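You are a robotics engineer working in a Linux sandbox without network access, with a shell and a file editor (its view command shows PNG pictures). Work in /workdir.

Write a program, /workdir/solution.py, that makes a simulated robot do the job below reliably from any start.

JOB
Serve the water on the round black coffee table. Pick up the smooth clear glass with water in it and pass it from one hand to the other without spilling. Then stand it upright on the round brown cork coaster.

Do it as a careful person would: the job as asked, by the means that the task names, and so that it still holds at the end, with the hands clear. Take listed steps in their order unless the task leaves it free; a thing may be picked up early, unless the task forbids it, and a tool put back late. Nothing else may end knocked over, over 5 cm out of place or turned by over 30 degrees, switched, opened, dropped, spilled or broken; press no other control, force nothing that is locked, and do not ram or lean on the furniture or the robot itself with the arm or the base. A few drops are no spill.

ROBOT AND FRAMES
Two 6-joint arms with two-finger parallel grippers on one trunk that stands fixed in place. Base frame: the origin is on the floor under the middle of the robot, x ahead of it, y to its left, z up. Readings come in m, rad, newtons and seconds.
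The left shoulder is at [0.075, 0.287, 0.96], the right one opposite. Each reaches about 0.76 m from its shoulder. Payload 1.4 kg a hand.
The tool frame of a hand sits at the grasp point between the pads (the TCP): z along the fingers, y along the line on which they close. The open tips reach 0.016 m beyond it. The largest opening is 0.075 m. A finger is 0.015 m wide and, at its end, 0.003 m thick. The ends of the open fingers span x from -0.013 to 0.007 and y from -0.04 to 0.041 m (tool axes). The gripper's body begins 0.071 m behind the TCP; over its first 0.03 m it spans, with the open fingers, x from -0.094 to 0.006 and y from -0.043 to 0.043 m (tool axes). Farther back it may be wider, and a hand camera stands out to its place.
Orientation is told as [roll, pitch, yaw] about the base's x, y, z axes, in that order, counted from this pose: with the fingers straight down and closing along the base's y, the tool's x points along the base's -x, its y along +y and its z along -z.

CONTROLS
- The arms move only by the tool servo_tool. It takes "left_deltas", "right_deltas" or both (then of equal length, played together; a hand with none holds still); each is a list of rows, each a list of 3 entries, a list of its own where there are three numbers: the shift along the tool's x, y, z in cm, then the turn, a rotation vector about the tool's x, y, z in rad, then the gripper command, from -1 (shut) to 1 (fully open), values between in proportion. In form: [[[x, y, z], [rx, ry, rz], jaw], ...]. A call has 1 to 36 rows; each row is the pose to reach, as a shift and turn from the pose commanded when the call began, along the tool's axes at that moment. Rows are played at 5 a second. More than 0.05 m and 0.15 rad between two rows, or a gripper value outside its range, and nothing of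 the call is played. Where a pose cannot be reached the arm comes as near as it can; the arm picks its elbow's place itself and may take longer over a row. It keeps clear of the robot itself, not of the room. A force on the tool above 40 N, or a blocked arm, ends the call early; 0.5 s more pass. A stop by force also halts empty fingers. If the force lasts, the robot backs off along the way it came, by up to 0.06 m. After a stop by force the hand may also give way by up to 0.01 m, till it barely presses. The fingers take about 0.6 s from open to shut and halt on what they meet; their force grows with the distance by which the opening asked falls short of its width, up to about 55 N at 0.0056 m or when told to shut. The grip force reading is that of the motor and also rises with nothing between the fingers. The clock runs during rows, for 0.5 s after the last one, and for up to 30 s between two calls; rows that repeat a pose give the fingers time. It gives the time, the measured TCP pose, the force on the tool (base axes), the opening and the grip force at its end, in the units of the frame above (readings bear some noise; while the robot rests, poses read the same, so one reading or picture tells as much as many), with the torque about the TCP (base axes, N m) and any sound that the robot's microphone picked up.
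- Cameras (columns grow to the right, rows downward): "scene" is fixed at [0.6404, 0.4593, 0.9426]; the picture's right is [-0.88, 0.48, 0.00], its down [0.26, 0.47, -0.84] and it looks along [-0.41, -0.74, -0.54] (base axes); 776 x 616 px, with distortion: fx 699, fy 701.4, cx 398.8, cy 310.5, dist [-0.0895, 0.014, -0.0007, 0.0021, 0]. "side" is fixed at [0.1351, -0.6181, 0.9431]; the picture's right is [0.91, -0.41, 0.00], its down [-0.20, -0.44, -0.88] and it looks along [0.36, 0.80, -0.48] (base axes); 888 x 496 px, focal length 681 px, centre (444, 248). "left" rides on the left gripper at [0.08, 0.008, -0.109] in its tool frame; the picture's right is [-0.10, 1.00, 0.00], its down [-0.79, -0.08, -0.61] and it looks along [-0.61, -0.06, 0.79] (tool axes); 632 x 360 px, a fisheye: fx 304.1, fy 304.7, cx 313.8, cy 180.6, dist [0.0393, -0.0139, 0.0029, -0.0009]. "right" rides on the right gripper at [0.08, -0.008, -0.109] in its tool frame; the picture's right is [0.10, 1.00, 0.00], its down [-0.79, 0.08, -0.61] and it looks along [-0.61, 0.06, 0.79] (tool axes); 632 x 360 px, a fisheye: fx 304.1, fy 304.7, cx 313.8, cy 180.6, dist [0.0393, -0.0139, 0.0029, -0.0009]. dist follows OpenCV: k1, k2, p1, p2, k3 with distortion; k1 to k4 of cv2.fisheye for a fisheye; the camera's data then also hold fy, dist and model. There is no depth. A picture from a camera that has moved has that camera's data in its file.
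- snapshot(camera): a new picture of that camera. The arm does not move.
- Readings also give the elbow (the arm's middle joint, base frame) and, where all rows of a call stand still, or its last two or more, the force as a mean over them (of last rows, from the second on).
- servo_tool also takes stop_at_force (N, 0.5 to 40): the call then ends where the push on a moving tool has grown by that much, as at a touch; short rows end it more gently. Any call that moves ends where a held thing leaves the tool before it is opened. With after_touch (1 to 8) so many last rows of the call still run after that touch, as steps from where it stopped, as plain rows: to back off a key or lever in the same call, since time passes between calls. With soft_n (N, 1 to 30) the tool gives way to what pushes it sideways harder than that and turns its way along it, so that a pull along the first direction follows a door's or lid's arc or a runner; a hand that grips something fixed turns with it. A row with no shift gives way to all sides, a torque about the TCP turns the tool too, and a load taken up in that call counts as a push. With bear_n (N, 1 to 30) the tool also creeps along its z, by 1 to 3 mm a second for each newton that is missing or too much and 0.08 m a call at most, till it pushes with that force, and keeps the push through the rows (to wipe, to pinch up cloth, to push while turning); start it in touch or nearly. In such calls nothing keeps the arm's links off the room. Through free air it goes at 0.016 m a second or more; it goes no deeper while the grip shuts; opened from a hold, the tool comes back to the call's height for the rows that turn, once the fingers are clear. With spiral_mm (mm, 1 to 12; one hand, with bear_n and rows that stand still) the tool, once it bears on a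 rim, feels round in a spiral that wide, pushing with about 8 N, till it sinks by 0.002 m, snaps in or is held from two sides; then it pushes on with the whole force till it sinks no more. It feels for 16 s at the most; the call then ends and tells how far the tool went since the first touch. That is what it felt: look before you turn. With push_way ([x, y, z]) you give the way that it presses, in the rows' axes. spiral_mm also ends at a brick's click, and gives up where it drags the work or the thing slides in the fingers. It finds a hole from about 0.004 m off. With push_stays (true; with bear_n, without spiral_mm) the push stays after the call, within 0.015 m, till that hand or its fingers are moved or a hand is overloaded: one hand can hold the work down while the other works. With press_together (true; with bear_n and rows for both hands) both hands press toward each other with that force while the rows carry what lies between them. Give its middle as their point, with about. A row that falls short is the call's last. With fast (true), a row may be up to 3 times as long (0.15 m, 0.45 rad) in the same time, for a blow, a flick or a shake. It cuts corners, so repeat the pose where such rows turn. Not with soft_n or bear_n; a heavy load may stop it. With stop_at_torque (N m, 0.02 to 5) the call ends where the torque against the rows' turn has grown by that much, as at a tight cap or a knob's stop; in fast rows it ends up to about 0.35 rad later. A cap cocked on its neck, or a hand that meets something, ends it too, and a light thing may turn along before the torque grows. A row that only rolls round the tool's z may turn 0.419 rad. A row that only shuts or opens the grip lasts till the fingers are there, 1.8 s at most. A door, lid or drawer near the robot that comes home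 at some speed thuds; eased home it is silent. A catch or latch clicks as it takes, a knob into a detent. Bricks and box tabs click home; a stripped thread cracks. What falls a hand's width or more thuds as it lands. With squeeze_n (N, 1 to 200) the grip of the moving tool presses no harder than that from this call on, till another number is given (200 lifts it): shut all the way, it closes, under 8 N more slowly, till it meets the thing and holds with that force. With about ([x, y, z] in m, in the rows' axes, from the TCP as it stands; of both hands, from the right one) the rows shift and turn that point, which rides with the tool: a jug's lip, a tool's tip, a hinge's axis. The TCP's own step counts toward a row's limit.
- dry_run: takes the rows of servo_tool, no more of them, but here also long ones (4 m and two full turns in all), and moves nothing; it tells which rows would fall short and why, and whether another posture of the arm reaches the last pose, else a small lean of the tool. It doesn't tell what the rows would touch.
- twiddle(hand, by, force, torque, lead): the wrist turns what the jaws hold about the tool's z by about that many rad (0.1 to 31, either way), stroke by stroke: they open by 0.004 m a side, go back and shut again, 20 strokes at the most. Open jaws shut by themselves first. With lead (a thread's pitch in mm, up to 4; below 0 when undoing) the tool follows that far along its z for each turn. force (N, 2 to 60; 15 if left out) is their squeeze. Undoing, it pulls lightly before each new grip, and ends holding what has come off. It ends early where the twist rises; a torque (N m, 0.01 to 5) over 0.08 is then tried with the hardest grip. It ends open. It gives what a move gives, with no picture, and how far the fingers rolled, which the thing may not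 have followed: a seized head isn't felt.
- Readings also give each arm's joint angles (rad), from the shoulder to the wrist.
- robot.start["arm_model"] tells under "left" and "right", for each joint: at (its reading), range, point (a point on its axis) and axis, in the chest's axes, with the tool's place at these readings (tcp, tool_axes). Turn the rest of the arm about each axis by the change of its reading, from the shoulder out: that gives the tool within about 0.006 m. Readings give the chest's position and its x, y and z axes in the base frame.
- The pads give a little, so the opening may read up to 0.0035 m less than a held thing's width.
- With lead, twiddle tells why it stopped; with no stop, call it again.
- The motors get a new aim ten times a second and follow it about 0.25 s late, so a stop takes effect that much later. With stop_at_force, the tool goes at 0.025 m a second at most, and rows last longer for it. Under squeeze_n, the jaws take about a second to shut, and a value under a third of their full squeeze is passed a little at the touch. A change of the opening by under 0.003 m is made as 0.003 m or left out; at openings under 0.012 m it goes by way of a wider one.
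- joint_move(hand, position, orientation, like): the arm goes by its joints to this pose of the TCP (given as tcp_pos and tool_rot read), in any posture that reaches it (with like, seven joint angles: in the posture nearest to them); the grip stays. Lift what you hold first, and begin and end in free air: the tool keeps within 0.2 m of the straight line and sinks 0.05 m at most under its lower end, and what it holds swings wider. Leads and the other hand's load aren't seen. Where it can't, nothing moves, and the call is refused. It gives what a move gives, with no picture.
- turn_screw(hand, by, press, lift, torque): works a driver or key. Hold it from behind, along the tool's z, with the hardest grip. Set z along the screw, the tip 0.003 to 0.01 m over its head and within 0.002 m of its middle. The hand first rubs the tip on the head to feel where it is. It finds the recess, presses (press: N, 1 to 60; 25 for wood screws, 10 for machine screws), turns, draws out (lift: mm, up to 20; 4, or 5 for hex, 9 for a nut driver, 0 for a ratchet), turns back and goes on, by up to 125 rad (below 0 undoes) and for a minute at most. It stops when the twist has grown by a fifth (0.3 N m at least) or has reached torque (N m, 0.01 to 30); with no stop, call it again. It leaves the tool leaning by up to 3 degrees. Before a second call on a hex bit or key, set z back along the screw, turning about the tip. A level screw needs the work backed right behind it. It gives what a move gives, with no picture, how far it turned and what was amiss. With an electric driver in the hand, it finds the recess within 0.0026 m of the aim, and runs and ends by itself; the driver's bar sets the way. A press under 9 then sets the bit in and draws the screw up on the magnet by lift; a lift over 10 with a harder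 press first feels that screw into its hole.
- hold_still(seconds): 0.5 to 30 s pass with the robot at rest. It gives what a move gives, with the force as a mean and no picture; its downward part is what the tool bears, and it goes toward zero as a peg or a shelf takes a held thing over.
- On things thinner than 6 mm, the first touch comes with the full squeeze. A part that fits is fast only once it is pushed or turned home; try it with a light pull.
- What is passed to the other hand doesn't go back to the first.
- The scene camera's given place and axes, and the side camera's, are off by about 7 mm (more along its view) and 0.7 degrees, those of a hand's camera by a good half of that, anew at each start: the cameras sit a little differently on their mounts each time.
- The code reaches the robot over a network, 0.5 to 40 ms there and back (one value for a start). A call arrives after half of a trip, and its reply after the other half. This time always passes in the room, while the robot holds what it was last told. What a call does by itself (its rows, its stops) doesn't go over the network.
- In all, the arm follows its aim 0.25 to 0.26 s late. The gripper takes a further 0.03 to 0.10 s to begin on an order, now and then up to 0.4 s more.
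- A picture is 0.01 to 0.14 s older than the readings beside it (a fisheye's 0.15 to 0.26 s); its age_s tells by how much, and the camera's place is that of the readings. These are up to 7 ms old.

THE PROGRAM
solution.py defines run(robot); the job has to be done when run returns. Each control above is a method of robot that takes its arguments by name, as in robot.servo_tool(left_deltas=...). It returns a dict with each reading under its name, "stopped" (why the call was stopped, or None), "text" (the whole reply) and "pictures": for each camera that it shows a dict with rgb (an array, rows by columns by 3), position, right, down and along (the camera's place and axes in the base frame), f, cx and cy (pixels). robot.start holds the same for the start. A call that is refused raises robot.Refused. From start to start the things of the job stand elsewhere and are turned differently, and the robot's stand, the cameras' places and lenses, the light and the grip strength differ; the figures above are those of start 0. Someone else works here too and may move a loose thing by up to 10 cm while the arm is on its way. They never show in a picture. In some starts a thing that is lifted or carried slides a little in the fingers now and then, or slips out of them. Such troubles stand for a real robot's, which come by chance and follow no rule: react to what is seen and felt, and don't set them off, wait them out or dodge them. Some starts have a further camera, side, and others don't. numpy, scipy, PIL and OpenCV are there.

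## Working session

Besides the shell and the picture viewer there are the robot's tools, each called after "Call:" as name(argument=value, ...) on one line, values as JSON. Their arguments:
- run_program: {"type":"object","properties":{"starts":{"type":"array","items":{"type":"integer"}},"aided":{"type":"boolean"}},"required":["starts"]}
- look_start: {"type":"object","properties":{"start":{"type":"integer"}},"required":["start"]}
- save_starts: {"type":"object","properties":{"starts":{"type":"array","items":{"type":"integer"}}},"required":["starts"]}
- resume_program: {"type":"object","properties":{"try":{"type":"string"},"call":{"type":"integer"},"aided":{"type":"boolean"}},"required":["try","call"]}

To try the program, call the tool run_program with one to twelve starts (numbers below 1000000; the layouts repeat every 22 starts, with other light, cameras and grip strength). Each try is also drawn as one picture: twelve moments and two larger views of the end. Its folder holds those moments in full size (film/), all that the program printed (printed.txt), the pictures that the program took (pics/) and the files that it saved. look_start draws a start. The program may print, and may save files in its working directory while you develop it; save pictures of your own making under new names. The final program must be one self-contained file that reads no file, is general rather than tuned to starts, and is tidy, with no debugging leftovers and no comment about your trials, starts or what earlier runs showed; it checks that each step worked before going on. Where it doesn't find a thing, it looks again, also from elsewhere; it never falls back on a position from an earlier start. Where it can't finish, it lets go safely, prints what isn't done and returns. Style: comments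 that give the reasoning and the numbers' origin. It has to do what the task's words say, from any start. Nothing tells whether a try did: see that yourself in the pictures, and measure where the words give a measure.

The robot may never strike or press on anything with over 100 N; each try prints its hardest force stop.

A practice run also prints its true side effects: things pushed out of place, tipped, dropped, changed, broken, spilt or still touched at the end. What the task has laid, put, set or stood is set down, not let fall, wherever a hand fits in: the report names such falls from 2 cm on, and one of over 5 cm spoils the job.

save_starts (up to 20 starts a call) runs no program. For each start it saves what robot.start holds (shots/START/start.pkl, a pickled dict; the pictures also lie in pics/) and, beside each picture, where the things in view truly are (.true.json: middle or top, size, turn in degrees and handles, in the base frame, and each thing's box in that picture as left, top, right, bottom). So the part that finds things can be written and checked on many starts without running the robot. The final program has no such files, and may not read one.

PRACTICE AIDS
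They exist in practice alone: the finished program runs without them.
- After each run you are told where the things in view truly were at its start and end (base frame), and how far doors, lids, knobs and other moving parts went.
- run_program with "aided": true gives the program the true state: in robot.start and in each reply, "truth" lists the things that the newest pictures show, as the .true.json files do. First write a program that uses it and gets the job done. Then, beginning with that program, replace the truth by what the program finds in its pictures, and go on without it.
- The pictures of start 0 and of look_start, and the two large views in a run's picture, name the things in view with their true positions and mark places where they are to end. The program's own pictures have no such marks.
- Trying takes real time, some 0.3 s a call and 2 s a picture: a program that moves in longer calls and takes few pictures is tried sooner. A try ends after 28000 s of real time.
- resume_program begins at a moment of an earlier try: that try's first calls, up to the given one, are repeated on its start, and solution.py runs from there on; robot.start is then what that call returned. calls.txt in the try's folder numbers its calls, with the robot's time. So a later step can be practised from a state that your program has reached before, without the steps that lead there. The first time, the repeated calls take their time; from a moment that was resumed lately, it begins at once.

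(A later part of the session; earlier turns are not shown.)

View /tmp/passes.png

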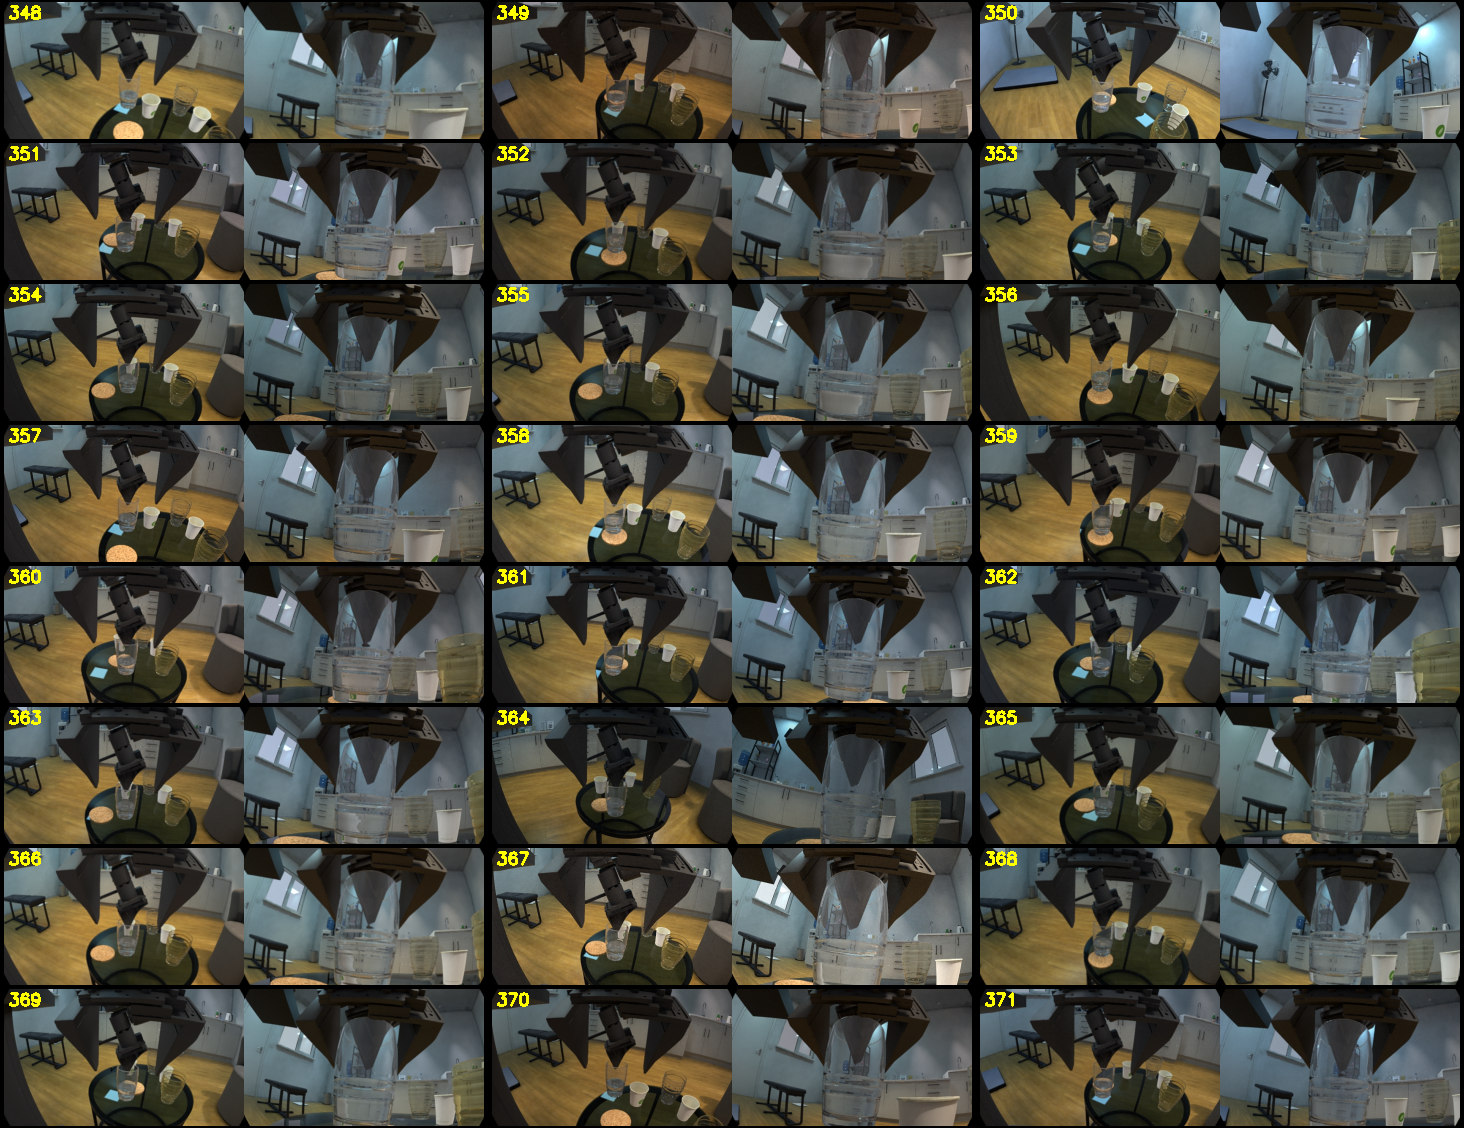

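View /workdir/runs/033_start352/film.png

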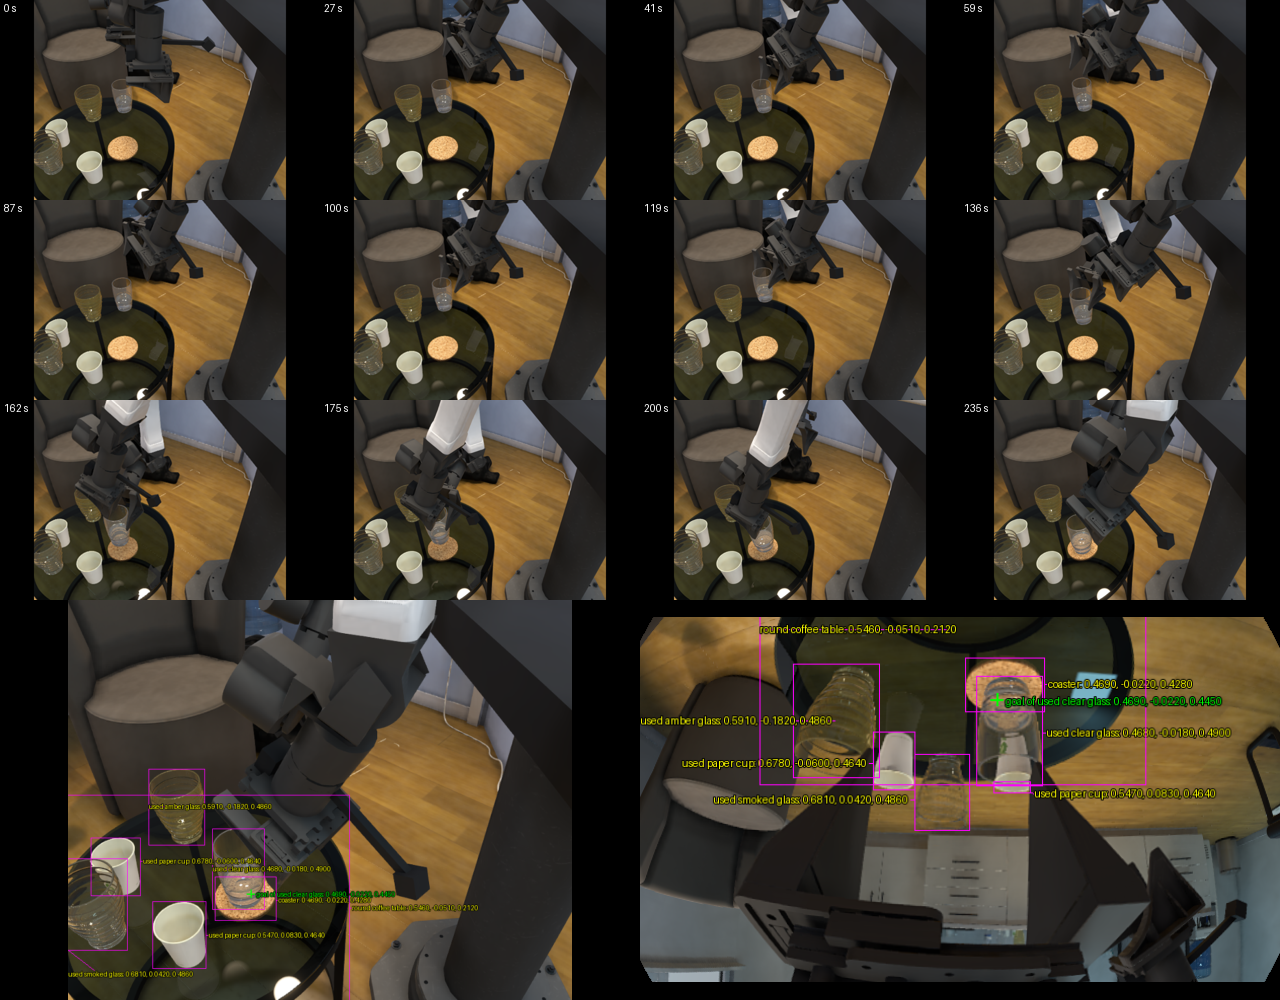

